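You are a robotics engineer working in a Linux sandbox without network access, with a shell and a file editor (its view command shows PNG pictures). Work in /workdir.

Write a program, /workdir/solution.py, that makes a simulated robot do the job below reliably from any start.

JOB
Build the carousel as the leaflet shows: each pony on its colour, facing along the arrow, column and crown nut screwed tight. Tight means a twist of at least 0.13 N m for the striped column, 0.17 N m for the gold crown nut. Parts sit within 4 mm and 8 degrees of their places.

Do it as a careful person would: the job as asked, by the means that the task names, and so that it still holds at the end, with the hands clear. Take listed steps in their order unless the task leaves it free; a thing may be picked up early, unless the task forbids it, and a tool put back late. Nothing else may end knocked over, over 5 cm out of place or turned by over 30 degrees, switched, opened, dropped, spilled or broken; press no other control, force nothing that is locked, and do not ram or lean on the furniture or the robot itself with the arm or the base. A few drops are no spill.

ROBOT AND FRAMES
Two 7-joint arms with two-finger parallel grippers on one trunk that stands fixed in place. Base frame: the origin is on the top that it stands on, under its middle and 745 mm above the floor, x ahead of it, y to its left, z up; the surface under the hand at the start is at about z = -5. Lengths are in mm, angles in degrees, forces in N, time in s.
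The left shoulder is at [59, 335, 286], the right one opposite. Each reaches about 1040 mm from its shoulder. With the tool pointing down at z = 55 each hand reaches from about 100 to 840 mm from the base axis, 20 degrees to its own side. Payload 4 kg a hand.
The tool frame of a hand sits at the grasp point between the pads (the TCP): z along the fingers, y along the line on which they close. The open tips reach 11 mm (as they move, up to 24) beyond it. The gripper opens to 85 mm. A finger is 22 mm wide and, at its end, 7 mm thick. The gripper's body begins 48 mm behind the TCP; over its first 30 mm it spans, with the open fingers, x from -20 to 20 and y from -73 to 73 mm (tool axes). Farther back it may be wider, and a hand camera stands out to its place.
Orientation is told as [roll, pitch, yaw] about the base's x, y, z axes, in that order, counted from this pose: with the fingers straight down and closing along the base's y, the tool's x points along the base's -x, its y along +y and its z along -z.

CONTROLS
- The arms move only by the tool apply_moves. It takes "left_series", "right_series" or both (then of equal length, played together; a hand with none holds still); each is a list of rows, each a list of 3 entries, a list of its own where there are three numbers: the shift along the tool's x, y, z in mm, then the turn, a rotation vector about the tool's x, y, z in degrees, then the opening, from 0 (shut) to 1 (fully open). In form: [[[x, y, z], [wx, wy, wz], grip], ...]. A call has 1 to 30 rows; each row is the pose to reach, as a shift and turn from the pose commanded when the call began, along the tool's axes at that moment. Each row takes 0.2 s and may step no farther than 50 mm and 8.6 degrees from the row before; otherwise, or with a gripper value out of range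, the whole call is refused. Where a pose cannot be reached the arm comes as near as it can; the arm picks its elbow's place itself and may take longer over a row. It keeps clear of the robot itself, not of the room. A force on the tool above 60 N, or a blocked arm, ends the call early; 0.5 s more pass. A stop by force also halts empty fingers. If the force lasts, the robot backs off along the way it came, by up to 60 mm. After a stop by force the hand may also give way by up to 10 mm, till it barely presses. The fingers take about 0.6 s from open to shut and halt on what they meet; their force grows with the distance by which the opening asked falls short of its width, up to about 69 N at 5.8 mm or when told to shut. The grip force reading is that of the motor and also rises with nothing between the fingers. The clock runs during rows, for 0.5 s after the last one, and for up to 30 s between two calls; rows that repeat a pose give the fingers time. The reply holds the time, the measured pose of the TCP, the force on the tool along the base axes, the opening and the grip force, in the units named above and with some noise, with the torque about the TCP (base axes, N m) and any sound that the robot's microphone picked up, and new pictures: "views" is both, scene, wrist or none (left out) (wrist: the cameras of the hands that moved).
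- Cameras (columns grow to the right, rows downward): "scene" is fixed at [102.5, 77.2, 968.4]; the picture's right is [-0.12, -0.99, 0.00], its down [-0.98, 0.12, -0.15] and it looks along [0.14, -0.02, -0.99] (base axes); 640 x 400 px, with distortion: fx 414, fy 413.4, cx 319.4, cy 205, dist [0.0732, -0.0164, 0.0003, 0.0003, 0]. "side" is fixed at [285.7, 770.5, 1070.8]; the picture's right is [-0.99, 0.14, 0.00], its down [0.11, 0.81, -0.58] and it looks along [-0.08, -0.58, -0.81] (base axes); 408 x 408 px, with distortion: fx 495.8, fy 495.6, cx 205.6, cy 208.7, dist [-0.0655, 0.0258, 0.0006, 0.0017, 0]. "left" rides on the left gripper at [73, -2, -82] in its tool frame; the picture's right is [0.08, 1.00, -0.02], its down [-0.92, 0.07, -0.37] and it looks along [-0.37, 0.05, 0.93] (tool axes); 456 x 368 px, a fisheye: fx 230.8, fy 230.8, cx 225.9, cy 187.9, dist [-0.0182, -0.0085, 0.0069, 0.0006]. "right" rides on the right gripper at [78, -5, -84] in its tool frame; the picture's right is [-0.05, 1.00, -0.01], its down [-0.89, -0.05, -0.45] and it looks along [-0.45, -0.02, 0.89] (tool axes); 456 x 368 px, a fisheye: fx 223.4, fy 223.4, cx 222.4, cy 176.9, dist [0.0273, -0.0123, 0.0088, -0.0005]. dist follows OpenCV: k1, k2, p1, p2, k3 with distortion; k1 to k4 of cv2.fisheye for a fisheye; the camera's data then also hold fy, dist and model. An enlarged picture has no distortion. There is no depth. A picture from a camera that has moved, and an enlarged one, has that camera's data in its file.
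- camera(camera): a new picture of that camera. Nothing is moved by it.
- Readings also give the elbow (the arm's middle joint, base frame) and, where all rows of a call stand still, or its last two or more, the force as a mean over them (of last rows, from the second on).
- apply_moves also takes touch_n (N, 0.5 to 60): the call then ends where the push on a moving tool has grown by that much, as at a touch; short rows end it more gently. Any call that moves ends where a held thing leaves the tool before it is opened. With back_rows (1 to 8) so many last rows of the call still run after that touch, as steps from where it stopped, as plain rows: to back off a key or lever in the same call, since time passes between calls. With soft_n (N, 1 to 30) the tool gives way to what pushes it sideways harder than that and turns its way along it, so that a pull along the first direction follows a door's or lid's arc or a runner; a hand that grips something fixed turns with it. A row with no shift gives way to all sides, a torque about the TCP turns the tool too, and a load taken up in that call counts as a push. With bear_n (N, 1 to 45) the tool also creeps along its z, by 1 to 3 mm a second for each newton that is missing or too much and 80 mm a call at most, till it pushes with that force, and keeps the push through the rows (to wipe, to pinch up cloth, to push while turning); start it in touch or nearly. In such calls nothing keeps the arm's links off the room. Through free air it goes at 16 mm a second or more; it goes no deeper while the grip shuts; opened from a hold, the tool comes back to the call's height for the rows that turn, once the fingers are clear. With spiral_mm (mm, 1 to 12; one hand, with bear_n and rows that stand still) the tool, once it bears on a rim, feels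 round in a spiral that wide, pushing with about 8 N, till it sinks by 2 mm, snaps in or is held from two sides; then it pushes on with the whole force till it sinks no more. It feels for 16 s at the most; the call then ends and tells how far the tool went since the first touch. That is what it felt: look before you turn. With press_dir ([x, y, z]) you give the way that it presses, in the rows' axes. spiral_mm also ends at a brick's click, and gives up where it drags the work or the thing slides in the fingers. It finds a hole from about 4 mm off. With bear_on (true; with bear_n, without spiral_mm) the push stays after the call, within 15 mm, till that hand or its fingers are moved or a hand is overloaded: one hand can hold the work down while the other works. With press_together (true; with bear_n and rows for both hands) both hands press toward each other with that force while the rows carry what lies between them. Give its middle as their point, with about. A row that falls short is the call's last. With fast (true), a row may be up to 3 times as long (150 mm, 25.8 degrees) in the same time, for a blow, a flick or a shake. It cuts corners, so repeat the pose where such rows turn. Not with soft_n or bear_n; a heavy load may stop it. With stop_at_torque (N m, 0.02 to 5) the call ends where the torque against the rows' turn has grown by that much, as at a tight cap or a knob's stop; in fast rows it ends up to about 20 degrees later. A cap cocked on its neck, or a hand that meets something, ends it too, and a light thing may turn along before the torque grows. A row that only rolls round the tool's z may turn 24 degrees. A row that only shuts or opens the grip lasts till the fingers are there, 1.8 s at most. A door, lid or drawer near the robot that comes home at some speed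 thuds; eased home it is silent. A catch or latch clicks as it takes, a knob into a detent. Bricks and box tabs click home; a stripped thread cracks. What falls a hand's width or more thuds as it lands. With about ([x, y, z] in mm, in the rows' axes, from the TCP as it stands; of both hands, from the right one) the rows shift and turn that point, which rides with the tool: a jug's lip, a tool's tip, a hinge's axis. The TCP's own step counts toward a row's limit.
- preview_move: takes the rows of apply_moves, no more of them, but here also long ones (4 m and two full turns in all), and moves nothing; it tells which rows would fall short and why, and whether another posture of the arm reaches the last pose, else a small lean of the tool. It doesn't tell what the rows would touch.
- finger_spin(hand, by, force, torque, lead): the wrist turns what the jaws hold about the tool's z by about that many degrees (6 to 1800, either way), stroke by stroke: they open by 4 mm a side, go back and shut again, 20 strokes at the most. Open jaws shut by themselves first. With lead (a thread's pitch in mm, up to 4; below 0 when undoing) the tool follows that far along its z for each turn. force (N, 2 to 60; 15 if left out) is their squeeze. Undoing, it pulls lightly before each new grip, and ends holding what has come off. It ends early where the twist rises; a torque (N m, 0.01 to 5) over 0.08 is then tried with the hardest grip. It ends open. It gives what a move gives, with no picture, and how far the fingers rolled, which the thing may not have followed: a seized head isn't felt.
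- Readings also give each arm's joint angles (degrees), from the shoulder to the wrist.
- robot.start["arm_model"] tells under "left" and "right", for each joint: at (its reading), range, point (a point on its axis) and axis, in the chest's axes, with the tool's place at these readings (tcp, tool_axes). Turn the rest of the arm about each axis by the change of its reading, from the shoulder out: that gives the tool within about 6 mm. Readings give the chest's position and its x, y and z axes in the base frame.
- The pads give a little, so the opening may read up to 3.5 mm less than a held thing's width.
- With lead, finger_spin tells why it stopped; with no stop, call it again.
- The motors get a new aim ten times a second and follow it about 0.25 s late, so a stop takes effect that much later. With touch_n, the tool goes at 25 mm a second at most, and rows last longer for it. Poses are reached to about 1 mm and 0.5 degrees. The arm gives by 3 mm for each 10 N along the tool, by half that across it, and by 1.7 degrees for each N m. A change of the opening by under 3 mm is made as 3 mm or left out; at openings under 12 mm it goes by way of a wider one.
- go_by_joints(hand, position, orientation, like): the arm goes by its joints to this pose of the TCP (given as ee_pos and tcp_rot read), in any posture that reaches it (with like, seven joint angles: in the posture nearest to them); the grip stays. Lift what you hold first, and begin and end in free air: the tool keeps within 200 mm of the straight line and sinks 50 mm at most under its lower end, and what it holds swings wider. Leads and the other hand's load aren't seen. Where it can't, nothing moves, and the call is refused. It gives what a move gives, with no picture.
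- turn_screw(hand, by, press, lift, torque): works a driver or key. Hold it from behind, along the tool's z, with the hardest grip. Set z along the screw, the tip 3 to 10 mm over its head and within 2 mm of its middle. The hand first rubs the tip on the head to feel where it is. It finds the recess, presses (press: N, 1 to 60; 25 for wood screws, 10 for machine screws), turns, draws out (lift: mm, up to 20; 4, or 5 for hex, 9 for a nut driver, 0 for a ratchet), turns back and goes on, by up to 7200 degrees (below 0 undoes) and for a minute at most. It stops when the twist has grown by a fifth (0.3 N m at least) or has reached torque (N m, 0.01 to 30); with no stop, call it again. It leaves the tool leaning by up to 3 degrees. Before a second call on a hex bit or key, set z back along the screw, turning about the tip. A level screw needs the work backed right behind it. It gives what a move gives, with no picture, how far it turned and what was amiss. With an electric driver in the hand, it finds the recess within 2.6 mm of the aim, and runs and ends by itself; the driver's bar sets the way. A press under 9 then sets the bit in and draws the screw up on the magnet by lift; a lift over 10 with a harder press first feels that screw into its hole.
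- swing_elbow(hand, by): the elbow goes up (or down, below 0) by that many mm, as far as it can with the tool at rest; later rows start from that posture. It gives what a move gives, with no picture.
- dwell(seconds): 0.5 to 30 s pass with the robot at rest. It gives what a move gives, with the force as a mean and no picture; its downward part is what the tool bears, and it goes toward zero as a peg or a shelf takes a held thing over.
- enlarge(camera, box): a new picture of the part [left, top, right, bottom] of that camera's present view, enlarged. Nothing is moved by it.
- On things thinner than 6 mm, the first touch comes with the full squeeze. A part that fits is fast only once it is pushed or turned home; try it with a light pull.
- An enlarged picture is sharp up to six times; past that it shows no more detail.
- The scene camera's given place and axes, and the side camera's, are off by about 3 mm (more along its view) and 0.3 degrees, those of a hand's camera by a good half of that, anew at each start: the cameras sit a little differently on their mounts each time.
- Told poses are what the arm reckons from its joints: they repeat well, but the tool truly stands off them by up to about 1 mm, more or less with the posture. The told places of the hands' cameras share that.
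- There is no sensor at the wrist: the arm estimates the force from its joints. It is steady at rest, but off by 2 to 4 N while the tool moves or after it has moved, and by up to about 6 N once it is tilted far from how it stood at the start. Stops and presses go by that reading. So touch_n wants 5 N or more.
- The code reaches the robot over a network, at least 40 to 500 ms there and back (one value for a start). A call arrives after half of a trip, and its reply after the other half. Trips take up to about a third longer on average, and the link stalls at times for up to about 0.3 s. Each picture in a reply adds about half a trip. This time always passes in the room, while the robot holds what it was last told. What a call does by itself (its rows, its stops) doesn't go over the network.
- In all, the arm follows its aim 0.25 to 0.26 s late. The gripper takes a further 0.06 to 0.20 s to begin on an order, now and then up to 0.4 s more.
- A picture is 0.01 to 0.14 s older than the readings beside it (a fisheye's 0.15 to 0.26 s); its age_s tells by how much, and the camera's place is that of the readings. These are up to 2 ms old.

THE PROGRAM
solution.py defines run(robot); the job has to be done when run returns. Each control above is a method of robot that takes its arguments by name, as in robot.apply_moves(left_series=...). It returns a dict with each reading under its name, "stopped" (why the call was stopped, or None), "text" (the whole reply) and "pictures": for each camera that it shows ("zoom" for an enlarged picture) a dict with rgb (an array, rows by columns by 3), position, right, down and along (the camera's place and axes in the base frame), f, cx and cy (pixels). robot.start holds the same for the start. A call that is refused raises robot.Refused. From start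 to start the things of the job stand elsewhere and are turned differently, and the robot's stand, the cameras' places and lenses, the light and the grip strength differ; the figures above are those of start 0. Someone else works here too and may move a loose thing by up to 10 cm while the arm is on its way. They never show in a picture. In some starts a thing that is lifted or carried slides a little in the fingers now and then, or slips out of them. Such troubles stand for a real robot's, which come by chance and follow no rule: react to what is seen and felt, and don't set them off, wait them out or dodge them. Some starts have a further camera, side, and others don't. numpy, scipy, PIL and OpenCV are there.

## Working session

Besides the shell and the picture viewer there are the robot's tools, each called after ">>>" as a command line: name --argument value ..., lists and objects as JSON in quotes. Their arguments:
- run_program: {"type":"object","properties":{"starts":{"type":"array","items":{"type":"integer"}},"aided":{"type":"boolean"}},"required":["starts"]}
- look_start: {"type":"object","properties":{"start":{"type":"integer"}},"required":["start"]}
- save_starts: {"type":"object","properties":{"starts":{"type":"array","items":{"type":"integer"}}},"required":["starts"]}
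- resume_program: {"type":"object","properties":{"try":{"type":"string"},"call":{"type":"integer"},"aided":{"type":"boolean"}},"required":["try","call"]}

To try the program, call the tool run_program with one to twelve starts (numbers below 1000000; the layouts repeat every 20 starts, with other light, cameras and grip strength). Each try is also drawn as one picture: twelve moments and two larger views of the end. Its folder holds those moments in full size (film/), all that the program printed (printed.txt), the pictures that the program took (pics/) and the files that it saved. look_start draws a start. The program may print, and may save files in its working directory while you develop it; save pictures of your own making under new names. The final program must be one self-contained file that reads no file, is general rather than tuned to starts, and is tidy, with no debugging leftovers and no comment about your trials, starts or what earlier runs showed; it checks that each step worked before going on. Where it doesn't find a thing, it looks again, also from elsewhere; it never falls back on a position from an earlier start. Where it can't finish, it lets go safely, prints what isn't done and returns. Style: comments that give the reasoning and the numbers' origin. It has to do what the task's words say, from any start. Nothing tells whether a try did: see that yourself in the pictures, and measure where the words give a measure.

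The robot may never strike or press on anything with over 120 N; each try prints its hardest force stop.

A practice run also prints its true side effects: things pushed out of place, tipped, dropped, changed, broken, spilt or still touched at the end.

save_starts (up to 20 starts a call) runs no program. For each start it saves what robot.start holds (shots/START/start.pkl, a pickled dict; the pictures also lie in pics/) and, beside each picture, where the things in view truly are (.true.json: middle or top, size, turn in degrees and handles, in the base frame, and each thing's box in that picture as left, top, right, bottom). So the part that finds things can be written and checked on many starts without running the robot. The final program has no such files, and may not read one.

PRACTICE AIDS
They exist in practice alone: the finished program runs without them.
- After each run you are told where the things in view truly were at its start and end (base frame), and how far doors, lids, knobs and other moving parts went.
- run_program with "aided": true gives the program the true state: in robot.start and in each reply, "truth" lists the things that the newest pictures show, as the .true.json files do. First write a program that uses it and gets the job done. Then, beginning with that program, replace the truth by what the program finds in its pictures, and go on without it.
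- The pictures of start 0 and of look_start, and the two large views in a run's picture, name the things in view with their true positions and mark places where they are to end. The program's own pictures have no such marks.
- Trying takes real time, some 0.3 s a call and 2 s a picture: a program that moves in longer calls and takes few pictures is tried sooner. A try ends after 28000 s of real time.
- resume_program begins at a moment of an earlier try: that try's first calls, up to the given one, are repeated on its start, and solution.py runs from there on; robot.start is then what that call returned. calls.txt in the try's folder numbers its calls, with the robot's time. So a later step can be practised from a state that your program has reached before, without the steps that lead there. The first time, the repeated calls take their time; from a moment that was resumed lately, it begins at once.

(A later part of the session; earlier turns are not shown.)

```bash
cd /workdir && cat src/d_arm.py src/e_kit.py src/a_geometry.py
```

```text
# -------------------------------------------------------------------- arms

OPEN = 85.0      # the gripper's full opening
TOUCH = 7.0      # N; the force reading wanders by up to 4 N in motion


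class Chain:
    """An arm's kinematics: a ball joint at the shoulder, a hinge at the elbow and a ball joint at the wrist."""

    def __init__(self, start, side):
        model = start["arm_model"][side]
        link = frame(start["chest position"], np.array(start["chest axes"]).T)
        self.points, self.axes = [], []    # with all joints at zero, where the arm points straight up
        for point, axis, angle in zip(np.array(model["point"]), model["axis"], model["at"]):
            self.points.append(place(link, point))
            self.axes.append(unit(link[:3, :3] @ axis))
            link = link @ frame(point) @ turn(axis, -angle) @ frame(-point)
        self.tool = link @ frame(model["tcp"], Rotation.from_matrix(np.array(model["tool_axes"]).T).as_matrix())
        self.low, self.high = np.array(model["range"]).T
        self.low[3] = 20    # a stretched arm could not lift what it has taken
        self.signs = np.sign(np.sum(self.axes, axis=1))
        self.shoulder = np.r_[self.points[0][:2], self.points[1][2]]
        self.upper, self.fore, self.hand = np.diff([p[2] for p in self.points[1::2]] + [self.tool[2, 3]])

    def forward(self, joints):
        link = np.eye(4)
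        for point, axis, angle in zip(self.points, self.axes, joints):
            link = link @ frame(point) @ turn(axis, angle) @ frame(-point)
        return link @ self.tool

    def posture(self, pose):
        """Joint angles for a tool pose, elbow up, and a strain that grows near the joints' limits (inf: no way)."""
        reach = place(pose, -self.hand * Z) - self.shoulder
        span = np.linalg.norm(reach)
        cosine = (span**2 - self.upper**2 - self.fore**2) / (2 * self.upper * self.fore)
        if abs(cosine) >= 1:
            return None, math.inf
        bend, ahead = math.acos(cosine), reach / span
        foot = (span**2 + self.upper**2 - self.fore**2) / (2 * span)
        swing = np.arange(-40.0, 41.0, 10.0)    # of the elbow about the line from shoulder to wrist
        out = Rotation.from_rotvec(np.outer(swing, ahead), degrees=True).apply(unit(Z - ahead[2] * ahead))
        along = (foot * ahead + math.sqrt(self.upper**2 - foot**2) * out) / self.upper
        hinge = np.cross(out, ahead)
        shoulder = np.stack([np.cross(hinge, along), hinge, along], -1)
        forearm = shoulder @ Rotation.from_rotvec(bend * Y).as_matrix()
        wrist = forearm.transpose(0, 2, 1) @ pose[:3, :3] @ self.tool[:3, :3].T

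        def zyz(m, sign):
            return np.c_[np.arctan2(sign * m[:, 1, 2], sign * m[:, 0, 2]), sign * np.arccos(m[:, 2, 2].clip(-1, 1)),
                         np.arctan2(sign * m[:, 2, 1], -sign * m[:, 2, 0])]

        joints = self.signs * np.degrees(np.c_[zyz(shoulder, np.where(shoulder[:, 2, 0] < 0, 1, -1)),
                                               np.full(len(swing), bend), zyz(wrist, 1)])
        # Room to the limits, in units of what the short moves around a pose may use up.
        room = np.minimum((joints - self.low) / [15, 10, 15, 10, 15, 6, 12], (self.high - joints) / [15, 10, 15, 2, 15, 5, 12])
        elbow = self.shoulder + self.upper * along
        links = np.concatenate([np.linspace(end, elbow, 9) for end in (self.shoulder, self.shoulder + reach)])
        for post, berth in (((0, 0), 75), (self.shoulder[:2] * (1, -1), 105)):    # the mast, and the other arm when parked
            room = np.c_[room, (np.linalg.norm(links[..., :2] - post, axis=2).min(0) - berth) / 15]
        strain = np.where(room.min(1) > 1, np.maximum(0, 3 - room).sum(1) + np.abs(swing) / 10, math.inf)
        return joints[strain.argmin()], strain.min()


def enlarge(robot, camera, lens, pose, points):
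    """An enlarged picture of the points, by a camera with this lens at this pose; None if they are out of view."""
    local = place(inverse(pose), points)
    across = np.hypot(local[:, 0], local[:, 1]) + 1e-9
    angle = np.arctan2(across, local[:, 2]).clip(0, 1.4)
    radius = angle if lens.get("model") == "fisheye" else np.tan(angle)
    radius = radius * (1 + lens["dist"][0] * radius**2) if "dist" in lens else radius
    pixels = [lens["cx"], lens["cy"]] + lens["f"] * local[:, :2] * (radius / across)[:, None]
    limit = np.array(lens["rgb"].shape[1::-1])
    middle, half = (pixels.max(0) + pixels.min(0)) / 2, np.maximum(np.ptp(pixels, axis=0), limit[0] / 7) / 2
    low, high = np.clip([middle - half, middle + half], 0, limit).round().astype(int)
    if min(high - low) < 25:
        return None
    return robot.enlarge(camera=camera, box=[*low.tolist(), *high.tolist()])["pictures"]["zoom"]


class Arm:
    def __init__(self, robot, side):
        self.robot, self.side = robot, side
        self.chain = Chain(robot.start, side)
        self.read(robot.start)
        self.opening = OPEN
        self.lens = robot.start["pictures"][side]
        self.mount = inverse(self.pose) @ camera_pose(self.lens)
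        self.mount_error, self.mount_match = np.zeros(3), 0.0
        self.load = None    # the thing in the fingers, with its pose in the tool frame

    def read(self, reply):
        axes = Rotation.from_euler("xyz", reply[f"{self.side}_tcp_rot"], degrees=True).as_matrix()
        self.pose = frame(reply[f"{self.side}_ee_pos"], axes) @ POINTING_DOWN
        self.width = reply[f"{self.side}_grip_width"]
        self.joints = np.array(reply[f"{self.side}_joint angles"])
        self.force = np.array(reply[f"{self.side}_wrist_force"])
        self.twist = reply[f"{self.side}_ft_torque"][2]

    def command(self, control, **arguments):
        try:
            reply = control(**arguments)
        except self.robot.Refused as refusal:
            raise Setback(str(refusal)) from refusal
        self.read(reply)
        if self.load and not self.grips():
            raise Setback(f"the {self.load.name} slipped out of the fingers")
        return reply

    def grips(self):
        return self.width > self.opening + 1.2

    def hand(self, pose=None, opening=None):
        return Thing("hand", gripper_shape(round(self.width if opening is None else opening)),
                     self.pose if pose is None else pose)

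    def play(self, poses, **options):
        """Moves through the poses; returns why it was stopped, if it was."""
        steps = [inverse(self.pose) @ pose for pose in poses]
        rows = [[step[:3, 3].tolist(), turn_vector(step).tolist(), self.opening / OPEN] for step in steps]
        reply = self.command(self.robot.apply_moves, **{f"{self.side}_series": rows}, **options)
        if not reply["stopped"] and "out of reach" in reply["text"] and max(apart(self.pose, poses[-1])) > 4:
            raise Setback(f"the {self.side} hand fell short")
        return reply["stopped"]

    def slide(self, goal, stride=25.0, **options):
        """Moves in a straight line, by at most stride mm a row."""
        far, angle = apart(self.pose, goal)
        count = min(30, max(1, math.ceil(far / stride), math.ceil(angle / 8)))
        return self.play([between(self.pose, goal, (k + 1) / count) for k in range(count)], **options)

    def settle(self, goal):
        """Comes down to a pose in steps, each of which takes up the lag that the joints' friction has left."""
        return any(self.slide(shift(z=rise) @ goal, 5, touch_n=TOUCH) for rise in (3, 1.5, 0))

    def swing(self, goal, joints):
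        """Goes by the joints; in halves where the tool strays more from the straight line than one call allows."""
        middle = (self.joints + joints) / 2
        halfway = self.chain.forward(middle)
        stray = halfway[:3, 3] - (self.pose[:3, 3] + goal[:3, 3]) / 2
        if np.abs(joints - middle).max() > 10 and (np.linalg.norm(stray) > 150 or stray[2] < -35):
            return self.swing(halfway, middle) or self.swing(goal, joints)
        angles = Rotation.from_matrix((goal @ POINTING_DOWN)[:3, :3]).as_euler("xyz", degrees=True)
        return self.command(self.robot.go_by_joints, hand=self.side, position=goal[:3, 3].tolist(),
                            orientation=angles.tolist(), like=joints.tolist())["stopped"]

    def set_fingers(self, opening):
        if opening != self.opening:
            self.opening = opening
            self.play([self.pose])

    def relax(self):
        """Takes a push off the work, so that the tool does not sink when the fingers open (it gives 0.3 mm a N)."""
        for _ in range(3):
            if self.force[2] > 3:
                self.play([shift(z=0.3 * self.force[2]) @ self.pose])

    def look(self, points):
        """A view of these points. The pause lets the arm come to rest, as a picture is up to 0.26 s old."""
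        self.command(self.robot.dwell, seconds=0.5)
        picture = enlarge(self.robot, self.side, self.lens, self.pose @ self.mount, points)
        if picture is None:
            raise Setback(f"the {self.side} camera does not see the place")
        return View(picture, self.pose[:3, :3] @ self.mount_error, [self.hand()])

    def calibrate(self):
        """Finds how far the camera sits off its told place, from where it sees the open fingertips."""
        pads = Thing("pads", pads_shape(), self.pose)
        views = [self.look(place(self.pose, block((-16, 16), (side * 36, side * 55), (-18, 16)))) for side in (-1, 1)]
        for view in views:
            view.hands = [Thing("links", gripper_shape(OPEN, 2), self.pose)]
        seen, match = fit(align(pads, views, grid(1, 4, 4, 4)), views, [2, 2, 2, 0, 0, 0], reach=4)
        if match > max(self.mount_match, 0.55):
            self.mount_error, self.mount_match = self.mount_error - (inverse(pads.pose) @ seen.pose)[:3, 3], match


# --------------------------------------------------------------------- kit

@dataclasses.dataclass
class Grip:
    """The fingers close across a part's axis."""
    height: float          # of the point on the axis that is held
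    width: float           # of the part there
    bite: float            # how far the fingertips reach beyond that point
    gape: float = 16.0     # how much wider than the part they open
    aside: float = 0.0     # how far the point lies off the pads' middle
    over: float = 0.0      # how far the hand stays off the axis, so that the tips clear the floor
    tilts: tuple = (0, 15, -15, 30, -30)
    swivels: tuple = (0,)  # turns about the vertical; only a ball can be taken from any side

    def tool_pose(self, size, azimuth=0.0, tilt=0.0, spin=0.0):
        """The tool in the part's frame. With no tilt it comes from the part's top; it tilts towards the azimuth."""
        return (shift(z=self.height * size[2]) @ turn(Z, azimuth) @ shift(x=self.over) @ turn(Y, tilt) @ POINTING_DOWN
                @ shift(-self.aside, 0, self.bite - tip_reach(self.width)) @ turn(Z, spin))


@dataclasses.dataclass
class Seat:
    """A place where a part can be put."""
    base: str              # the thing that bears it
    pose: np.ndarray       # of the part, in that thing's frame
    depth: float = 0.0     # how far the part sinks after it has met the mouth; 0 on a plain floor
    sweep: float = 0.0     # the turn that the hand is to make with it there
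    toll: float = 0.0      # what else speaks against it

    def turned(self, degrees):
        return dataclasses.replace(self, pose=upright(self.pose[:3, 3], degrees) @ frame(axes=self.pose[:3, :3]))


@dataclasses.dataclass
class Kind:
    shape: Shape
    colour: str                   # by which it is sought
    patch: float                  # radius of the patch of that colour
    period: float = 360.0         # it looks the same after this turn about its axis; 0 if it is round
    tilts: tuple = ()             # in which it can lie
    top_grip: Grip = None         # when it stands
    side_grips: tuple = ()        # when it lies
    rough_grips: tuple = ()       # good enough to fetch it from a cramped place


FROM_TOP, FROM_FOOT = (35, 45, 55, 62, 70, 80, 90), (90, 105, 120, 135)
ALL_ROUND = range(30, 360, 30)


def corner_grip(height, width, tilts, swivels=(0,)):
    """For a thin part on the floor: the pads' lowest corner, rounded by 4.7 mm, takes it."""
    return Grip(height, width, 4.7, 7, 6.2 if tilts == FROM_TOP else -6.2, 1.5, tilts, swivels)


KINDS = {"board": Kind(board_shape(), "green", 300),
         "platform": Kind(platform_shape(), "teal", 22),
         "canopy": Kind(canopy_shape(), "red", 60, 60, (), Grip(37, 31.6, 6)),
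         "column": Kind(column_shape(), "gold", 18, 0, (90,), Grip(81.5, 30, 12),
                        (Grip(55, 24, 7, tilts=FROM_TOP + FROM_FOOT),)),
         **{f"{colour} pony": Kind(pony_shape(colour), colour, 25, 360, (90, -90), Grip(89, 5, 6, 10),
                                   (corner_grip(90, 5, FROM_TOP),), (corner_grip(10, 8, FROM_FOOT), corner_grip(15, 8, FROM_TOP)))
            for colour in PONY_COLOURS},
         "nut": Kind(nut_shape(), "gold", 16, 0, (90, 115), Grip(11, 27, 5),
                     (Grip(11, 27, 6, 12, tilts=FROM_TOP + FROM_FOOT),),
                     (Grip(14, 28, 6, 22, tilts=FROM_TOP + FROM_FOOT, swivels=ALL_ROUND),)),
         "pennant": Kind(pennant_shape(), "blue", 15, 360, (87, -87), Grip(53, 12, 5),
                         (corner_grip(22, 6, FROM_TOP), corner_grip(53, 12, FROM_TOP)),
                         (corner_grip(4, 6, FROM_TOP), corner_grip(9, 6, FROM_FOOT), corner_grip(53, 12, FROM_TOP, ALL_ROUND)))}
PARTS = [name for name in KINDS if name != "board"]

STROKE = -240.0    # one stroke of screwing, clockwise from above; the wrist rolls 350 degrees in all
THREAD = 7.4       # how far column and nut still have to go when they rest on their thread's start
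PITCH = 2.4        # of both threads
TIGHT = {"column": 0.13, "nut": 0.17}    # N m, as the job asks
SEATS = {"column": Seat("platform", shift(z=THREAD), 3.5, STROKE),    # in the leaflet's order
         **{f"{colour} pony": Seat("platform", socket @ shift(z=-17), 17) for colour, socket in SOCKETS.items()},
         "canopy": Seat("column", shift(z=75.6), 47.3),
         "nut": Seat("canopy", shift(z=44.3 + THREAD), 3.5, STROKE),
         "pennant": Seat("nut", shift(z=16.8), 15.2)}
import dataclasses
import functools
import itertools
import math

import cv2
import numpy as np
from scipy.spatial import ConvexHull
from scipy.spatial.transform import Rotation

X, Y, Z = np.eye(3)


class Setback(Exception):
    """A step did not work; it may be tried again."""


# ---------------------------------------------------------------- geometry
# Poses are 4 x 4 matrices; lengths are in mm and angles in degrees.

def unit(v):
    return np.asarray(v, float) / np.linalg.norm(v, axis=-1, keepdims=True)


def frame(origin=(0, 0, 0), axes=np.eye(3)):
    pose = np.eye(4)
    pose[:3, :3], pose[:3, 3] = axes, origin
    return pose


def shift(x=0.0, y=0.0, z=0.0):
    return frame((x, y, z))


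def turn(axis, degrees):
    return frame(axes=Rotation.from_rotvec(unit(axis) * degrees, degrees=True).as_matrix())


def inverse(pose):
    return frame(-pose[:3, :3].T @ pose[:3, 3], pose[:3, :3].T)


def place(pose, points):
    return np.asarray(points) @ pose[:3, :3].T + pose[:3, 3]


def turn_vector(pose):
    return Rotation.from_matrix(pose[:3, :3]).as_rotvec(degrees=True)


def apart(a, b):
    """Distance and angle between two poses."""
    step = inverse(a) @ b
    return np.linalg.norm(step[:3, 3]), np.linalg.norm(turn_vector(step))


def between(a, b, share):
    step = inverse(a) @ b
    axes = Rotation.from_rotvec(turn_vector(step) * share, degrees=True).as_matrix()
    return a @ frame(step[:3, 3] * share, axes)


def heading(pose):
    return math.degrees(math.atan2(pose[1, 0], pose[0, 0]))


def lean(pose):
    return math.degrees(math.acos(np.clip(pose[2, 2], -1, 1)))


def wrap(degrees, period=360.0):
    return (degrees + period / 2) % period - period / 2


def upright(origin, degrees=0.0):
    return frame(origin) @ turn(Z, degrees)


POINTING_DOWN = turn(Y, 180)    # the tool's axes at roll = pitch = yaw = 0
```

```bash
cd /workdir && cat src/b_shapes.py
```

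```text
# ------------------------------------------------------------------ shapes
# A shape is a list of convex pieces, each a colour and its corner points.

class Shape:
    def __init__(self, pieces):
        self.pieces = [(colour, np.array(corners, float)) for colour, corners in pieces]
        self.colours = np.array([colour for colour, _ in pieces] + ["nothing"])
        self.corners = np.vstack([corners for _, corners in self.pieces])
        self.low, self.high = self.corners.min(0), self.corners.max(0)
        self.middle = (self.low + self.high) / 2
        self.radius = np.linalg.norm(self.corners - self.middle, axis=1).max()
        self.slack = max(1.6, self.radius / 30)    # how far off a rough match may be
        planes, edges, self.owners = [], [], []
        for number, (_, corners) in enumerate(self.pieces):
            hull = ConvexHull(corners)
            planes.append(np.unique(hull.equations.round(6), axis=0))
            normals = hull.equations[:, :3]
            for face, k in itertools.product(range(len(normals)), range(3)):
                other = hull.neighbors[face, k]
                if face < other and normals[face] @ normals[other] < 0.99999:
                    edges.append([*corners[np.delete(hull.simplices[face], k)], normals[face], normals[other]])
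                    self.owners.append(number)
        self.edges, self.owners = np.array(edges), np.array(self.owners)
        self.planes = np.vstack(planes).astype(np.float32)
        self.firsts = np.cumsum([0] + [len(p) for p in planes[:-1]])

    def skin(self):
        """Points a few millimetres apart along all edges."""
        spacing = max(3, self.radius / 50)
        points = np.vstack([np.linspace(a, b, 2 + int(np.linalg.norm(b - a) / spacing)) for a, b, _, _ in self.edges])
        return points[np.unique(np.round(points / spacing), axis=0, return_index=True)[1]]

    def hit(self, eye, points):
        """The piece (-1: none) that each ray from the eye meets first, and at what share of the way to its point."""
        slope = (points - eye).astype(np.float32) @ self.planes[:, :3].T + np.float32(1e-9)
        share = -(self.planes @ np.r_[eye, 1].astype(np.float32)) / slope
        enters = np.maximum.reduceat(np.where(slope < 0, share, 0), self.firsts, axis=1)
        leaves = np.minimum.reduceat(np.where(slope > 0, share, np.inf), self.firsts, axis=1)
        enters[(enters >= leaves) | (enters <= 0)] = np.inf
        return np.where(np.isfinite(enters.min(1)), enters.argmin(1), -1), enters.min(1)

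    def gap(self, points, enough):
        """About how far the nearest of the points lies outside the shape, but no more than enough."""
        points = points[((points > self.low - enough) & (points < self.high + enough)).all(1)]
        heights = points.astype(np.float32) @ self.planes[:, :3].T + self.planes[:, 3]
        return np.maximum.reduceat(heights, self.firsts, axis=1).min(initial=enough)

    def outline(self, eye, spacing, finest):
        """Points on the borders of colour that the eye sees, with their outward normals and inner colours."""
        a, b, n1, n2 = self.edges.transpose(1, 0, 2)
        rim = np.flatnonzero(np.sum((eye - a) * n1, 1) * np.sum((eye - a) * n2, 1) < 0)
        ends = np.r_[0, np.cumsum(np.linalg.norm(np.cross(b - a, unit(a - eye))[rim], axis=1))]
        share, index = np.modf(np.interp(np.arange(spacing / 2, ends[-1], spacing), ends, np.arange(len(ends))))
        index = rim[index.astype(int)]
        points = a[index] + share[:, None] * (b - a)[index]
        normals = unit(np.cross((b - a)[index], points - eye))
        normals *= np.sign(np.sum(normals * (n1 + n2)[index], 1))[:, None]
        deeper, inner, outer = (self.hit(eye, points + side * normals)[0] for side in (-finest, -0.3, 0.3))
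        colours = self.colours[inner]
        seen = (inner == self.owners[index]) & (colours == self.colours[deeper]) & (colours != self.colours[outer])
        return points[seen], normals[seen], colours[seen]


def block(xs, ys, zs):
    return list(itertools.product(xs, ys, zs))


def lathe(profile, angles=range(0, 360, 15)):
    """A profile of (radius, z) swept about z."""
    return [(r * math.cos(a), r * math.sin(a), z) for r, z in profile for a in np.radians(angles)]


def plate(outline, half):
    """An outline of (x, z) with a half thickness along y."""
    return [(x, y, z) for x, z in outline for y in (-half, half)]


def tip_reach(opening):
    """How far the fingertips lie beyond the TCP: they swing on 57.5 mm links, from 11 mm open to 24 mm shut."""
    return math.sqrt(57.5**2 - (opening / 2 - 5.7)**2) - 33


@functools.lru_cache(maxsize=None)
def gripper_shape(opening, first=0, last=None):
    """The hand in its tool frame, or a run of its pieces: two pads, two fingers, links, body and camera."""
    y, z = opening / 2, tip_reach(opening)
    finger = [(11, [(y, z), (y + 7.5, z), (y + 7.5, z - 37.5), (y, z - 37.5)]),
              (8, [(y + 7, z - 5), (y + 13, z - 11), (y + 16, z - 38), (y + 7, z - 38)]),
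              (14, [(y + 14, z - 34), (y + 32, z - 47), (60 + y / 3, -55 - y / 2), (60 + y / 4, -94), (25, -94)]),
              (20, [(y + 1, z - 39), (y + 14, z - 39), (y + 15, z - 48), (20, -84), (6, -78)])]
    pieces = [[(x, side * v, w) for v, w in outline for x in (-half, half)]
              for half, outline in finger for side in (-1, 1)]
    pieces += [block((-31, 31), (-22, 22), [-63]) + block((-32, 32), (-43, 43), (-78, -105)),
               lathe([(39, -100), (46, -145), (46, -330)], range(0, 360, 30)),
               block((-54, -34), (-22, 22), (-122, -86)),
               block((0, 80), (-48, 48), (-168, -142)),
               block((30, 100), (-22, 22), (-125, -86))]
    return Shape([("black", piece) for piece in pieces[first:last]])


def pads_shape():
    """The fully open pads in detail, with their rounded tips."""
    tip = [(side * (6.2 + 4.7 * math.cos(a)), 6.2 + 4.7 * math.sin(a))
           for side in (-1, 1) for a in np.radians([0, 30, 60, 90])]
    pad = np.array(plate(tip + [(-10.9, -26.5), (10.9, -26.5)], 3.3))
    return Shape([("black", pad + side * 45.5 * Y) for side in (-1, 1)])


# The kit's parts at their nominal size (platform 160 mm across, column 130 mm
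# high), as measured in enlarged pictures. Each has its origin under its axis.

DECK = 22.0    # height of the platform's deck, in which its origin lies
PONY_COLOURS = ("teal", "purple", "pink", "yellow")    # in the leaflet's order
SOCKETS = {colour: turn(Z, angle) @ shift(x=53) @ turn(Z, 90)    # x runs along the arrow
           for colour, angle in zip(PONY_COLOURS, (0, 90, 270, 180))}


def platform_shape():
    around = range(0, 360, 6)
    arrow = [(x, y, z) for x, y in [(-20, -12), (-20, 12), (12, -12), (12, 12), (30, 0)] for z in (0, 0.1)]
    pieces = [("red", lathe([(80.1, -19.5), (80.1, -2.5)], around)),
              ("wood", lathe([(80, -2.5), (80, -0.6), (79.4, 0)], around)),
              ("gold", lathe([(5, 0), (5, 6.7), (3.4, 11.3)]))]
    for colour, socket in SOCKETS.items():
        pieces += [(colour, place(socket, arrow)), ("black", place(socket, block((-4.2, 4.2), (-4.2, 4.2), (0.1, 0.2))))]
    return Shape(pieces)


def column_shape():
    bands = itertools.pairwise([13, 21.2, 26.2, 35.4, 40.4, 49.5, 54.5, 63.7, 68.7, 74.2])
    return Shape([("gold", lathe([(15, 0), (15, 8), (12, 13)])),
                  *[(colour, lathe([(radius, low), (radius, high)]))
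                    for (colour, radius), (low, high) in zip(itertools.cycle([("cream", 12), ("brick", 12.2)]), bands)],
                  ("gold", lathe([(12, 74.2), (15, 81.5), (14, 82.7)])),
                  ("gold", lathe([(4.7, 82.7), (4.7, 126.5), (3.4, 130)]))])


def pony_shape(colour):
    coat = [[(-18.7, 59.1), (-16.2, 61.6), (9, 61.6), (16.6, 52.9), (16.7, 49.2), (11.4, 45.6), (-11.1, 45.6),
             (-18.9, 48.4)],
            [(-18.9, 48.4), (-23.7, 33.7), (-19.2, 32.2), (-11.1, 45.6)],
            [(11.4, 45.6), (20.8, 32.9), (24.6, 35.2), (16.7, 49.2)],
            [(9, 61.6), (12.2, 74), (19.6, 67.2), (16.6, 52.9)],
            [(12.2, 74), (17.7, 77.9), (30.3, 68.8), (27.7, 64), (19.6, 67.2)]]
    hair = [[(4.3, 61.8), (7.9, 75.3), (13.5, 81.6), (15.9, 78.8), (8.1, 61.3)],
            [(-18.5, 59.9), (-24.8, 60.5), (-29, 49.4), (-27.7, 48.3), (-21.2, 53.4)]]
    return Shape([("gold", block((-4, 4), (-4, 4), (0, 20.2))),
                  ("gold", lathe([(2.5, 20.2), (2.5, 96), (1.7, 97)], range(0, 360, 30))),
                  ("gold", plate([(-8.3, 52.6), (2.4, 52.6), (3.5, 61.9), (-9.7, 61.9)], 6)),
                  *[(colour, plate(outline, 5.4)) for outline in coat],
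                  *[("white", plate(outline, 2.7)) for outline in hair]])


def canopy_shape():
    sectors = [(colour, lathe([(0, 0), (79.5, 0), (79.5, 10.2), (15.8, 29), (0, 29)], np.linspace(a, a + 30, 5)))
               for colour, a in zip(itertools.cycle(("white", "red")), range(0, 360, 30))]
    return Shape(sectors + [("red", lathe([(15.8, 29), (15.8, 44.8)])), ("black", lathe([(5.3, 44.8), (5.3, 44.9)]))])


def nut_shape():
    return Shape([("gold", lathe([(12.6, 0), (13.7, 2.6), (13.7, 14.9), (10, 23.2), (4.5, 32)])),
                  ("black", lathe([(3.2, 32), (3.2, 32.1)])), ("black", lathe([(5.2, -0.1), (5.2, 0)]))])


def pennant_shape():
    knob = [(6 * math.sin(a), 53 + 6 * math.cos(a)) for a in np.radians(range(0, 181, 30))]
    return Shape([("white", lathe([(2.6, 0), (3, 1), (3, 48)], range(0, 360, 30))), ("blue", lathe(knob, range(0, 360, 30))),
                  ("blue", plate([(2.5, 29.5), (2.5, 47.1), (29.8, 38.8)], 1.1))])


PONY_STANDS = [shift(x, y) for x in (-270, -170) for y in (-75, 10)]


def board_shape():
    """The board's green top, in which its origin lies, with its rim, the stands and the column's dowel."""
    return Shape([("wood", block((-330, 330), (-140, 140), (-5.6, -0.1))),
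                  ("green", block((-325, 325), (-135, 135), (-0.1, 0))),
                  *[("wood", place(stand, block((-17, 17), (-17, 17), (0, 13.5)))) for stand in PONY_STANDS],
                  ("wood", place(shift(-220, 90), block((-15, 15), (-15, 15), (0, 13.5)))),
                  ("wood", place(shift(150, -85), lathe([(4, 0), (4, 13.5)], range(0, 360, 45))))])


@functools.lru_cache(maxsize=None)
def surroundings_shape(ends):
    """In the board's frame: the table, the leaning leaflet, and the table's ends, where other things stand."""
    pieces = [block((-700, 700), (-600, 500), (-60, -5.7)),
              block((-520, 520), (180, 400), [-5]) + block((-520, 520), (300, 400), [275]),
              block((-700, -430), (-150, 400), (0, 215)), block((410, 700), (-400, 400), (0, 215)),
              block((365, 410), (-90, 150), (-5, 25))]
    return Shape([("wood", piece) for piece in pieces[:None if ends else 2]])


def trunk_shape():
    """In the base frame: the camera mast with its foot, and the arms' bases, with the berth that the robot keeps."""
    around = range(0, 360, 30)
    pieces = [lathe([(53, -15), (53, 70)], around), block((-110, 78), (-30, 30), (60, 135)),
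              lathe([(18, 135), (60, 900)], around),
              *[np.add(lathe([(63, -15), (63, 350)], around), (59, side * 335, 0)) for side in (-1, 1)]]
    return Shape([("black", piece) for piece in pieces])
```

```bash
cd /workdir && cat src/c_vision.py; cat dev/tail.py; cat dev/lg.sh
```

```text
# ------------------------------------------------------------------ vision

class Thing:
    """A shape at a pose; size holds its scale factors along its own axes."""

    def __init__(self, name, shape, pose=None, size=(1.0, 1.0, 1.0)):
        self.name, self.shape, self.pose, self.size = name, shape, pose, np.asarray(size)

    def at(self, pose):
        return Thing(self.name, self.shape, pose, self.size)

    def to_base(self, points):
        return place(self.pose, points * self.size)

    def to_own(self, points):
        return place(inverse(self.pose), points) / self.size

    def bear(self, pose):
        """A pose that is given in the shape's own frame, in the base frame."""
        return self.pose @ frame(pose[:3, 3] * self.size, pose[:3, :3])

    @property
    def middle(self):
        return self.to_base(self.shape.middle)

    def surround(self, margin):
        """Points that frame the thing with a margin."""
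        corners = self.to_base(self.shape.corners)
        return np.vstack([corners + margin * way for way in (X, -X, Y, -Y)])

    def clearance(self, others, enough):
        """About how far the thing is from the nearest of the others, but no more than enough."""
        gap = enough
        for other in others:
            if gap > 0 and np.linalg.norm(other.middle - self.middle) < 1.1 * (self.shape.radius + other.shape.radius) + gap:
                for a, b in ((self, other), (other, self)):
                    gap = min(gap, a.shape.gap(a.to_own(b.to_base(b.shape.skin)), max(gap, 0)))
        return gap

    def hides(self, eye, points):
        return self.shape.hit(self.to_own(eye), self.to_own(points))[1] < 0.995

    def outline(self, view, spacing, others=()):
        """The shape's outline in the base frame, as far as the view shows it."""
        points, normals, colours = self.shape.outline(self.to_own(view.eye), spacing, 3 * view.grain(self.middle))
        points, normals = self.to_base(points), unit(normals / self.size) @ self.pose[:3, :3].T
        seen = view.shows(points)
        for other in [*view.hands, *others]:
            if seen.any():
                seen[seen] = ~other.hides(view.eye, points[seen])
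        return points[seen], normals[seen], colours[seen], len(points)


def camera_pose(picture):
    return frame(picture["position"], np.c_[picture["right"], picture["down"], picture["along"]])


class View:
    """An enlarged picture, which is a plain pinhole picture."""

    def __init__(self, picture, offset=(0, 0, 0), hands=()):
        self.rgb = cv2.GaussianBlur(picture["rgb"].astype(np.float32), (0, 0), 0.8)
        self.pose = frame(offset) @ camera_pose(picture)
        self.eye = self.pose[:3, 3]
        self.focal, self.centre = picture["f"], np.array([picture["cx"], picture["cy"]])
        self.hands = hands

    def pixels(self, points):
        local = place(inverse(self.pose), points)
        return self.centre + self.focal * local[..., :2] / np.maximum(local[..., 2:], 1)

    def shows(self, points):
        pixels = self.pixels(points)
        return ((pixels > 3) & (pixels < np.array(self.rgb.shape[1::-1]) - 4)).all(-1)

    def colour_at(self, points):
        return cv2.remap(self.rgb, self.pixels(points).astype(np.float32), None, cv2.INTER_LINEAR,
                         borderMode=cv2.BORDER_REPLICATE)

    def on_plane(self, pixels, height):
        """Where the rays through these pixels reach that height."""
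        rays = np.c_[(pixels - self.centre) / self.focal, np.ones(len(pixels))] @ self.pose[:3, :3].T
        return self.eye + rays * (height - self.eye[2]) / np.minimum(rays[:, 2:], -0.01)

    def grain(self, point):
        """The size of a pixel at this point."""
        return place(inverse(self.pose), point)[2] / self.focal


# Each colour as log(red / green) and log(blue / green), which shading leaves
# alone, counted from white under the room's warm light.
WHITE = (0.05, -0.12)
HUES = {"blue": (-0.38, 0.45), "brick": (0.5, -0.17), "cream": (0.09, -0.11), "gold": (0.2, -0.66),
        "green": (-0.17, -0.17), "pink": (0.38, 0.15), "purple": (0.24, 0.42), "red": (0.75, 0.05),
        "teal": (-0.58, -0.05), "white": (0.02, -0.03), "wood": (0.11, -0.21), "yellow": (0.16, -0.75)}


def likeness(rgb, colour):
    """How much each pixel looks like the colour, from 0 to 1. Cameras differ most in how strong a hue comes out."""
    if colour == "black":
        return 1 / (1 + (rgb.mean(-1) / 100)**4)
    r, g, b = np.moveaxis(np.log(rgb + 10), -1, 0)
    red, blue = r - g - WHITE[0], b - g - WHITE[1]
    usual = math.hypot(*HUES[colour])
    along = (red * HUES[colour][0] + blue * HUES[colour][1]) / usual
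    across = (red * HUES[colour][1] - blue * HUES[colour][0]) / usual
    nearest = np.clip(along, 0.8 * usual, 2.5 * usual)
    return 1 / (1 + (((along - nearest)**2 + across**2) / (0.16 + 0.15 * nearest)**2)**2)


def edge_evidence(inner, outer, deeper, colours):
    """Evidence, from 0 to 1, of a border between two pixels with the row's colour inside it.

    A change of hue counts more than one of brightness, which a shadow makes too.
    """
    r, g, b = np.moveaxis((inner - outer) / (inner + outer + 24), -1, 0)
    contrast = 4 * (r * r + g * g + b * b) - 11 / 9 * (r + g + b)**2
    alike = np.zeros(contrast.shape)
    for colour in set(colours):
        alike[colours == colour] = likeness(deeper[colours == colour], colour)
    return contrast / (contrast + 0.06**2) * (0.1 + 0.9 * alike)


def edges_across(view, points, normals, colours, reach):
    """Offsets along the normals, and for each point and offset the evidence (0 to 1) that its border lies there."""
    step = max(view.grain(points.mean(0)), reach / 25)
    count = math.ceil(reach / step) + 3
    offsets = step * np.arange(-count, count + 1)
    rgb = view.colour_at(points[:, None] + offsets[:, None] * normals[:, None])
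    change = np.linalg.norm(rgb[:, 1:-3] - rgb[:, 3:-1], axis=-1)
    before, here, after = change[:, :-2], change[:, 1:-1], change[:, 2:]
    peak = (here > before) & (here >= after)
    exact = offsets[3:-3] + step * peak * (after - before) / np.maximum(2 * (2 * here - before - after), 1e-6)
    return exact, peak * edge_evidence(rgb[:, 1:-5], rgb[:, 5:-1], rgb[:, :-6], colours)


def fit(thing, views, spread, others=(), about=None, reach=6.0, size_spread=(0, 0)):
    """Moves a thing till its outline lies on the views' edges. Returns it, and the share of the outline that does.

    spread tells how far the pose may be off: three shifts and three turns, in the frame about.
    """
    if about is None:
        about = frame(thing.middle)
    spread = np.r_[spread[:3], np.radians(spread[3:]), size_spread]
    first, state, match = thing, np.zeros(8), 0.0
    for blur in np.geomspace(reach / 2, 0.3, 7):
        rows, whole = [], 0
        for view in views:
            points, normals, colours, count = thing.outline(view, 1.5, others)
            whole += max(len(points), min(0.4 * count, 120))
            if len(points):
                lever, normal = place(inverse(about), points), normals @ about[:3, :3]
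                grow = thing.to_own(points) * (normals @ thing.pose[:3, :3])
                slopes = np.c_[normal, np.cross(lever, normal), grow[:, :2].sum(1), grow[:, 2]] * spread
                width = max(blur, 0.7 * view.grain(points.mean(0)))
                rows.append((slopes, width, *edges_across(view, points, normals, colours, 3 * width + 1)))
        step = np.zeros(8)
        for _ in range(8):
            stiffness, pull, match = np.eye(8), -state.copy(), 0.0
            for slopes, width, offsets, evidence in rows:
                near = evidence * np.exp(-0.5 * ((offsets - (slopes @ step)[:, None]) / width)**2)
                weights, aims = near.max(1), offsets[np.arange(len(near)), near.argmax(1)]
                match += weights.sum() / whole
                weighted = slopes.T * weights / (4 * width**2)
                stiffness, pull = stiffness + weighted @ slopes, pull + weighted @ aims
            step = np.linalg.solve(stiffness, pull)
        state += step
        change = state * spread
        move = frame(change[:3], Rotation.from_rotvec(change[3:6]).as_matrix())
        thing = Thing(first.name, first.shape, about @ move @ inverse(about) @ first.pose, first.size + change[[6, 6, 7]])
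    return thing, match


def grid(step, *counts):
    """Shifts on a grid, so many steps to either side along each axis."""
    return step * np.array(list(itertools.product(*[range(-n, n + 1) for n in counts])), float)


def rough_match(view, outline, shifts, slack):
    """For each shift, the share of an outline that comes within slack of an edge."""
    points, normals, colours, count = outline
    if not len(points):
        return np.zeros(len(shifts))
    inner, outer = (view.colour_at((points + side * normals)[:, None] + shifts) for side in (-slack, slack))
    return edge_evidence(inner, outer, inner, colours).sum(0) / max(len(points), 0.6 * count)


def align(thing, views, shifts, others=()):
    """The thing moved by whichever of the shifts suits the views best."""
    slack = thing.shape.slack
    match = sum(rough_match(view, thing.outline(view, 2 * slack, others), shifts, slack) for view in views)
    return thing.at(frame(shifts[match.argmax()]) @ thing.pose)


def best_fit(guesses, *arguments, **options):
    """The fit from the first guess, which is the likeliest, unless another is clearly better."""
    fits = [fit(guess, *arguments, **options) for guess in guesses]
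    return max(fits, key=lambda entry: entry[1] + 0.05 * (entry is fits[0]))


def colour_spots(view, colour, radius):
    """Pixels around which edges of this colour run in several directions, with their strengths.

    Straight borders and wood grain, which run one way only, do not count.
    """
    logs = np.log(view.rgb + 10)
    dx, dy = (cv2.Sobel(logs, -1, *order, scale=0.25) for order in ((1, 0), (0, 1)))
    tensor = np.stack([np.sum(a * b, -1) for a, b in ((dx, dx), (dy, dy), (dx, dy))])
    tensor *= cv2.dilate(likeness(view.rgb, colour), np.ones((3, 3))) / (tensor[0] + tensor[1] + 0.15**2)
    blur = 0.7 * radius / view.grain(view.on_plane(np.array([view.rgb.shape[1::-1]]) / 2, 0)[0])
    xx, yy, xy = (cv2.GaussianBlur(layer, (0, 0), blur) for layer in tensor)
    strength = xx + yy - np.hypot(xx - yy, 2 * xy)
    rows, columns = np.nonzero((strength == cv2.dilate(strength, np.ones((9, 9)))) & (strength > 0.003))
    return np.c_[columns, rows], strength[rows, columns]


def match_at(thing, view, pixel, colour, rests, others=(), size_spread=(0, 0)):
    """Tries a thing in each of its resting poses with its piece of that colour at the pixel. Returns the best fit."""
    slack, tried = thing.shape.slack, []
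    shifts = grid(1.4 * slack, 5, 5, 0)
    anchor = np.vstack([corners for name, corners in thing.shape.pieces if name == colour]).mean(0)
    for rest in rests:
        mark = thing.at(rest).to_base(anchor)
        guess = thing.at(frame(view.on_plane(pixel[None], mark[2])[0] - mark) @ rest)
        match = rough_match(view, guess.outline(view, 3 * slack), shifts, slack)
        tried.append((match.max(), guess.at(frame(shifts[match.argmax()]) @ guess.pose)))
    tried.sort(key=lambda entry: -entry[0])
    return best_fit([guess for _, guess in tried[:4]], [view], [4, 4, 4, 4, 4, 6], others, None, 4 * slack, size_spread)


# ===================================================== development tail
import pickle, time, base64, zlib, sys, traceback
np.set_printoptions(precision=1, suppress=True, linewidth=220)
class DEV:
    calls = 0; clock = 0; truth = {}; when = {}; shots = 0; job = None; depth = 0; saved = {}; log = open("log.txt", "w"); last = None; cpu = time.process_time()
def say(*a, loud=False):
    text = f"[{DEV.calls:4d} {DEV.clock:6.1f}] " + " " * DEV.depth + " ".join(f"{x:.2f}" if isinstance(x, float) else str(x) for x in a)
    DEV.log.write(text + "\n"); DEV.log.flush()
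    if loud: sys.stdout.write(text + "\n")
def print(*a): DEV.said = getattr(DEV, "said", 0) + 1; say("!!", *a, loud=DEV.said < 7)
def ptxt(p): return f"{p[:3, 3]} yaw {heading(p):.1f} lean {lean(p):.1f}"
KEY = {"nut": "crown nut", "board": "work board", "platform": "carousel platform", "column": "striped column", "canopy": "striped canopy", "pennant": "blue pennant"}
def take_truth(r):
    for t in r.get("truth") or []:
        DEV.truth[t["name"]] = t; DEV.when[t["name"]] = DEV.calls
def vs_truth(th):
    k = KEY.get(th.name, th.name.replace(" pony", " carousel pony"))
    for n, t in DEV.truth.items():
        if k in n:
            return f"| err {th.middle - t['centre']} yaw {wrap(heading(th.pose) - t['yaw']):.0f} tilt {t['tilt']} age {DEV.calls - DEV.when[n]}"
    return ""
class Proxy:
    def __init__(self, robot):
        self._r = robot; self.start = robot.start; self.Refused = robot.Refused; take_truth(robot.start)
    def __getattr__(self, name):
        f = getattr(self._r, name)
        def g(**kw):
            DEV.calls += 1
            r = f(**kw); DEV.last = r
            DEV.clock = r.get("clock", DEV.clock); take_truth(r)
            if r.get("stopped"): say("stopped:", r["stopped"][:110])
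            for k in r:
                if k not in self.start and r[k] and not any(w in k for w in ("truth", "mean force", "joints allow", "stopped in row")): say("EXTRA", k, r[k])
            for line in r.get("text", "").splitlines():
                if any(w in line for w in ("sound", "heard", "thud", "crack", "click")): say("SOUND", line[:200])
            if "bear_n" in kw:
                sd = "left" if "left_series" in kw else "right"
                say("bear_n", kw["bear_n"], round(kw[sd + "_series"][-1][1][2]), r[sd + "_ee_pos"], r[sd + "_wrist_force"], "q7", r[sd + "_joint angles"][6], "T", r[sd + "_ft_torque"][2])
            return r
        return g
def overlay(view, th, text, others):
    k = 400 / max(view.rgb.shape[:2]) * 1.5
    im = cv2.resize(np.clip(view.rgb[:, :, ::-1], 0, 255).astype(np.uint8), None, fx=k, fy=k, interpolation=cv2.INTER_CUBIC)
    P, N, col, _ = th.outline(view, 1.5, others)
    if len(P):
        w = max(0.3, 0.7 * view.grain(P.mean(0))); off, ev = edges_across(view, P, N, col, 3 * w + 1); E = (ev * np.exp(-0.5 * (off / w)**2)).max(1)
        for (u, v), e in zip((view.pixels(P) + 0.5) * k - 0.5, E):
            cv2.circle(im, (int(u * 8), int(v * 8)), 10, (255, 255, 0) if e > 0.5 else (0, 0, 255), -1, cv2.LINE_AA, 3)
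    cv2.putText(im, text, (3, 20), 0, 0.7, (0, 255, 255), 2)
    return im
_fit = fit
def fit(thing, views, spread, others=(), *a, **kw):
    out, match = _fit(thing, views, spread, others, *a, **kw)
    f = sys._getframe(1)
    while f.f_code.co_name in ("<genexpr>", "<listcomp>", "refine", "best_fit"): f = f.f_back
    who = f.f_code.co_name
    if who not in ("match_at",) and kw.get("reach") != 8:
        DEV.shots += 1
        say(f"fit#{DEV.shots} {who} {thing.name} m={match:.2f} moved {out.middle - thing.middle}", ptxt(out.pose), vs_truth(out))
        for i, v in enumerate(views[:2] if thing.name != "board" or who != "measure" else []):
            cv2.imwrite(f"f{DEV.shots:03d}_{i}.jpg", overlay(v, out, f"{DEV.shots} {who} {thing.name} {match:.2f}", others))
    return out, match
def traced(cls, name, before=None, after=None):
    f = getattr(cls, name)
    def g(self, *a, **kw):
        if before: say(name, before(self, *a, **kw))
        DEV.depth += 1
        try: r = f(self, *a, **kw)
        finally: DEV.depth -= 1
        if after: say(name, "->", after(self, r, *a, **kw))
        return r
    setattr(cls, name, g)
_View = View.__init__
def _vinit(self, picture, offset=(0, 0, 0), hands=()):
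    _View(self, picture, offset, hands)
    arm = next((a for a in DEV.job.arms if hands and np.allclose(a.pose, hands[0].pose)), None)
    DEV.saved[DEV.calls] = dict(picture, rgb=cv2.imencode(".jpg", picture["rgb"], [1, 96])[1], offset=offset, tool=arm and arm.pose, width=arm and arm.width,
                                truth=DEV.last.get("truth"), state=state_of(DEV.job), side=arm and arm.side)
View.__init__ = _vinit
def state_of(job):
    return dict(poses={k: v.copy() for k, v in job.poses.items()}, size=job.size.copy(), built=list(job.built), tight=set(job.tight), parked=[a.side for a in job.parked],
                arms={a.side: (a.mount_error, a.mount_match, a.opening, a.load and (a.load.name, a.load.pose)) for a in job.arms}, calls=DEV.calls)
traced(Arm, "swing", after=lambda s, r, g, j: f"{s.side} {ptxt(s.pose)} q {s.joints.round()} like {j.round()}")
traced(Arm, "set_fingers", after=lambda s, r, o: f"{s.side} {o:.1f} reads {s.width} gf {DEV.last.get(s.side + '_gripper_force')}")
traced(Arm, "calibrate", after=lambda s, r: f"{s.side} {s.mount_error} {s.mount_match:.2f}")
_slide = Arm.slide
def _sl(s, goal, stride=25.0, **o):
    r = _slide(s, goal, stride, **o)
    if o and (stride < 25 or r or "bear_n" in o): say("slide", o, "left", goal[:3, 3] - s.pose[:3, 3], ptxt(s.pose), "F", s.force, f"T {s.twist:.2f} w {s.width}")
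    return r
Arm.slide = _sl
traced(Bench, "spot", after=lambda s, r, name, views, *a, **k: f"{name} m={r[1]:.2f} " + (ptxt(r[0].pose) + vs_truth(r[0]) if r[0] else ""))
traced(Bench, "measure", lambda s, g: g.name, lambda s, r, g: f"{r} size {np.array2string(s.size, precision=3)}")
traced(Handler, "plan", after=lambda s, r, th, seats, *a: r and f"{r.arm.side} h{r.grip.height} tool {ptxt(th.pose @ r.hold)} to {r.seat.base} tool {ptxt(s.goal(r.seat) @ r.hold)} cpu {time.process_time() - DEV.cpu:.0f}")
for _n in ("grasp", "put", "release", "withdraw"): traced(Handler, _n, lambda *a: "")
traced(Job, "screw", lambda *a: "", lambda s, r, *a: s.tight)
traced(Job, "misfit", after=lambda s, r, th: f"{th.name} {ptxt(r)}")
STATES = {}
def _adv(s, name):
    STATES[DEV.calls] = state_of(s)
    if name == STOP_AT: raise KeyboardInterrupt
    DEV.tries = getattr(DEV, "tries", []) + [name]
    if DEV.tries.count(name) > MAX_TRIES: raise KeyboardInterrupt
    return name
traced(Job, "advance", _adv); traced(Job, "set_upright", lambda s, name: STATES.update({DEV.calls: state_of(s)}))
_init = Job.__init__
def _jinit(self, robot):
    DEV.job = self
    if RESUME:
        st, start = pickle.loads(zlib.decompress(base64.b64decode(RESUME)))
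        pics = {c: robot.camera(camera=c)["pictures"][c] for c in ("scene", "left", "right")}
        robot.start = {**start, **robot.start, "pictures": pics}
    _init(self, robot)
    STATES["start"] = {k: v for k, v in robot.start.items() if k not in ("pictures", "truth")}
    if RESUME:
        self.poses, self.size, self.built, self.tight = st["poses"], st["size"], st["built"], st["tight"]; DEV.calls += st["calls"]
        for a in self.arms:
            a.mount_error, a.mount_match, a.opening, _ = st["arms"][a.side]
            if a.side in st["parked"]: self.parked.add(a)
        self.survey = lambda: None
        for n in self.built: SEATS.pop(n, None)
Job.__init__ = _jinit
_run = run
def run(robot):
    try:
        _run(Proxy(robot))
    except KeyboardInterrupt:
        say("halted", loud=True)
    except Exception:
        say(traceback.format_exc()[-900:], loud=True)
    say("built", len(DEV.job.built) - 1, "tries", len(getattr(DEV, "tries", [])), f"cpu {time.process_time() - DEV.cpu:.0f} pics {len(DEV.saved)}", loud=True)
    pickle.dump(dict(views=DEV.saved, states=STATES), open("dump.pkl", "wb"))
#!/bin/bash
# lg.sh RUN START FROMCALL TOCALL [grep -E pattern] [exclude]
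awk -v a=$3 -v b=$4 '{n=substr($0,2,4)+0} n>=a && n<=b' /workdir/runs/$(printf %03d $1)_start$2/log.txt | grep -E "${5:-.}" | grep -vE "${6:-bear_n|set_fingers.* 85.0 }" | sed 's/  */ /g; s/\[ /[/g; s/ \]/]/g' | cut -c1-190
```

```bash
cd /workdir && grep -nE "!!|advance|set_upright" runs/016_start6/log.txt | cut -c1-120; grep -nE "!!|advance|set_upright" runs/016_start19/log.txt | cut -c1-120
```

```text
29:[  21   43.9] set_upright None
83:[  71  126.2] set_upright None
93:[  78  136.8] advance column
132:[ 112  199.0] !! the fingers missed the column
142:[ 122  221.9] advance column
191:[ 160  292.9] !! no clear way for the left hand
198:[ 167  300.8] advance column
214:[ 173  308.5] !! no hand gets at the column
222:[ 179  319.9] advance column
238:[ 185  332.1] !! no hand gets at the column
245:[ 191  343.5] advance column
260:[ 197  358.3] !! no hand gets at the column
57:[  50  108.7] set_upright None
99:[  86  176.1] !! it found no way there; nothing moved
107:[  94  184.2] set_upright None
144:[ 126  259.3] set_upright None
147:[ 127  260.7] !! the left hand fell short
157:[ 138  287.5] set_upright None
166:[ 144  294.5] advance column
383:[ 357  555.6] !! the fingers missed the column
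393:[ 366  571.6] advance column
422:[ 383  602.0] !! no hand gets at the column
429:[ 389  616.3] advance column
444:[ 395  623.2] !! no hand gets at the column
451:[ 401  638.6] advance column
466:[ 407  645.5] !! no hand gets at the column
473:[ 413  660.6] advance column
488:[ 419  667.5] !! no hand gets at the column
```

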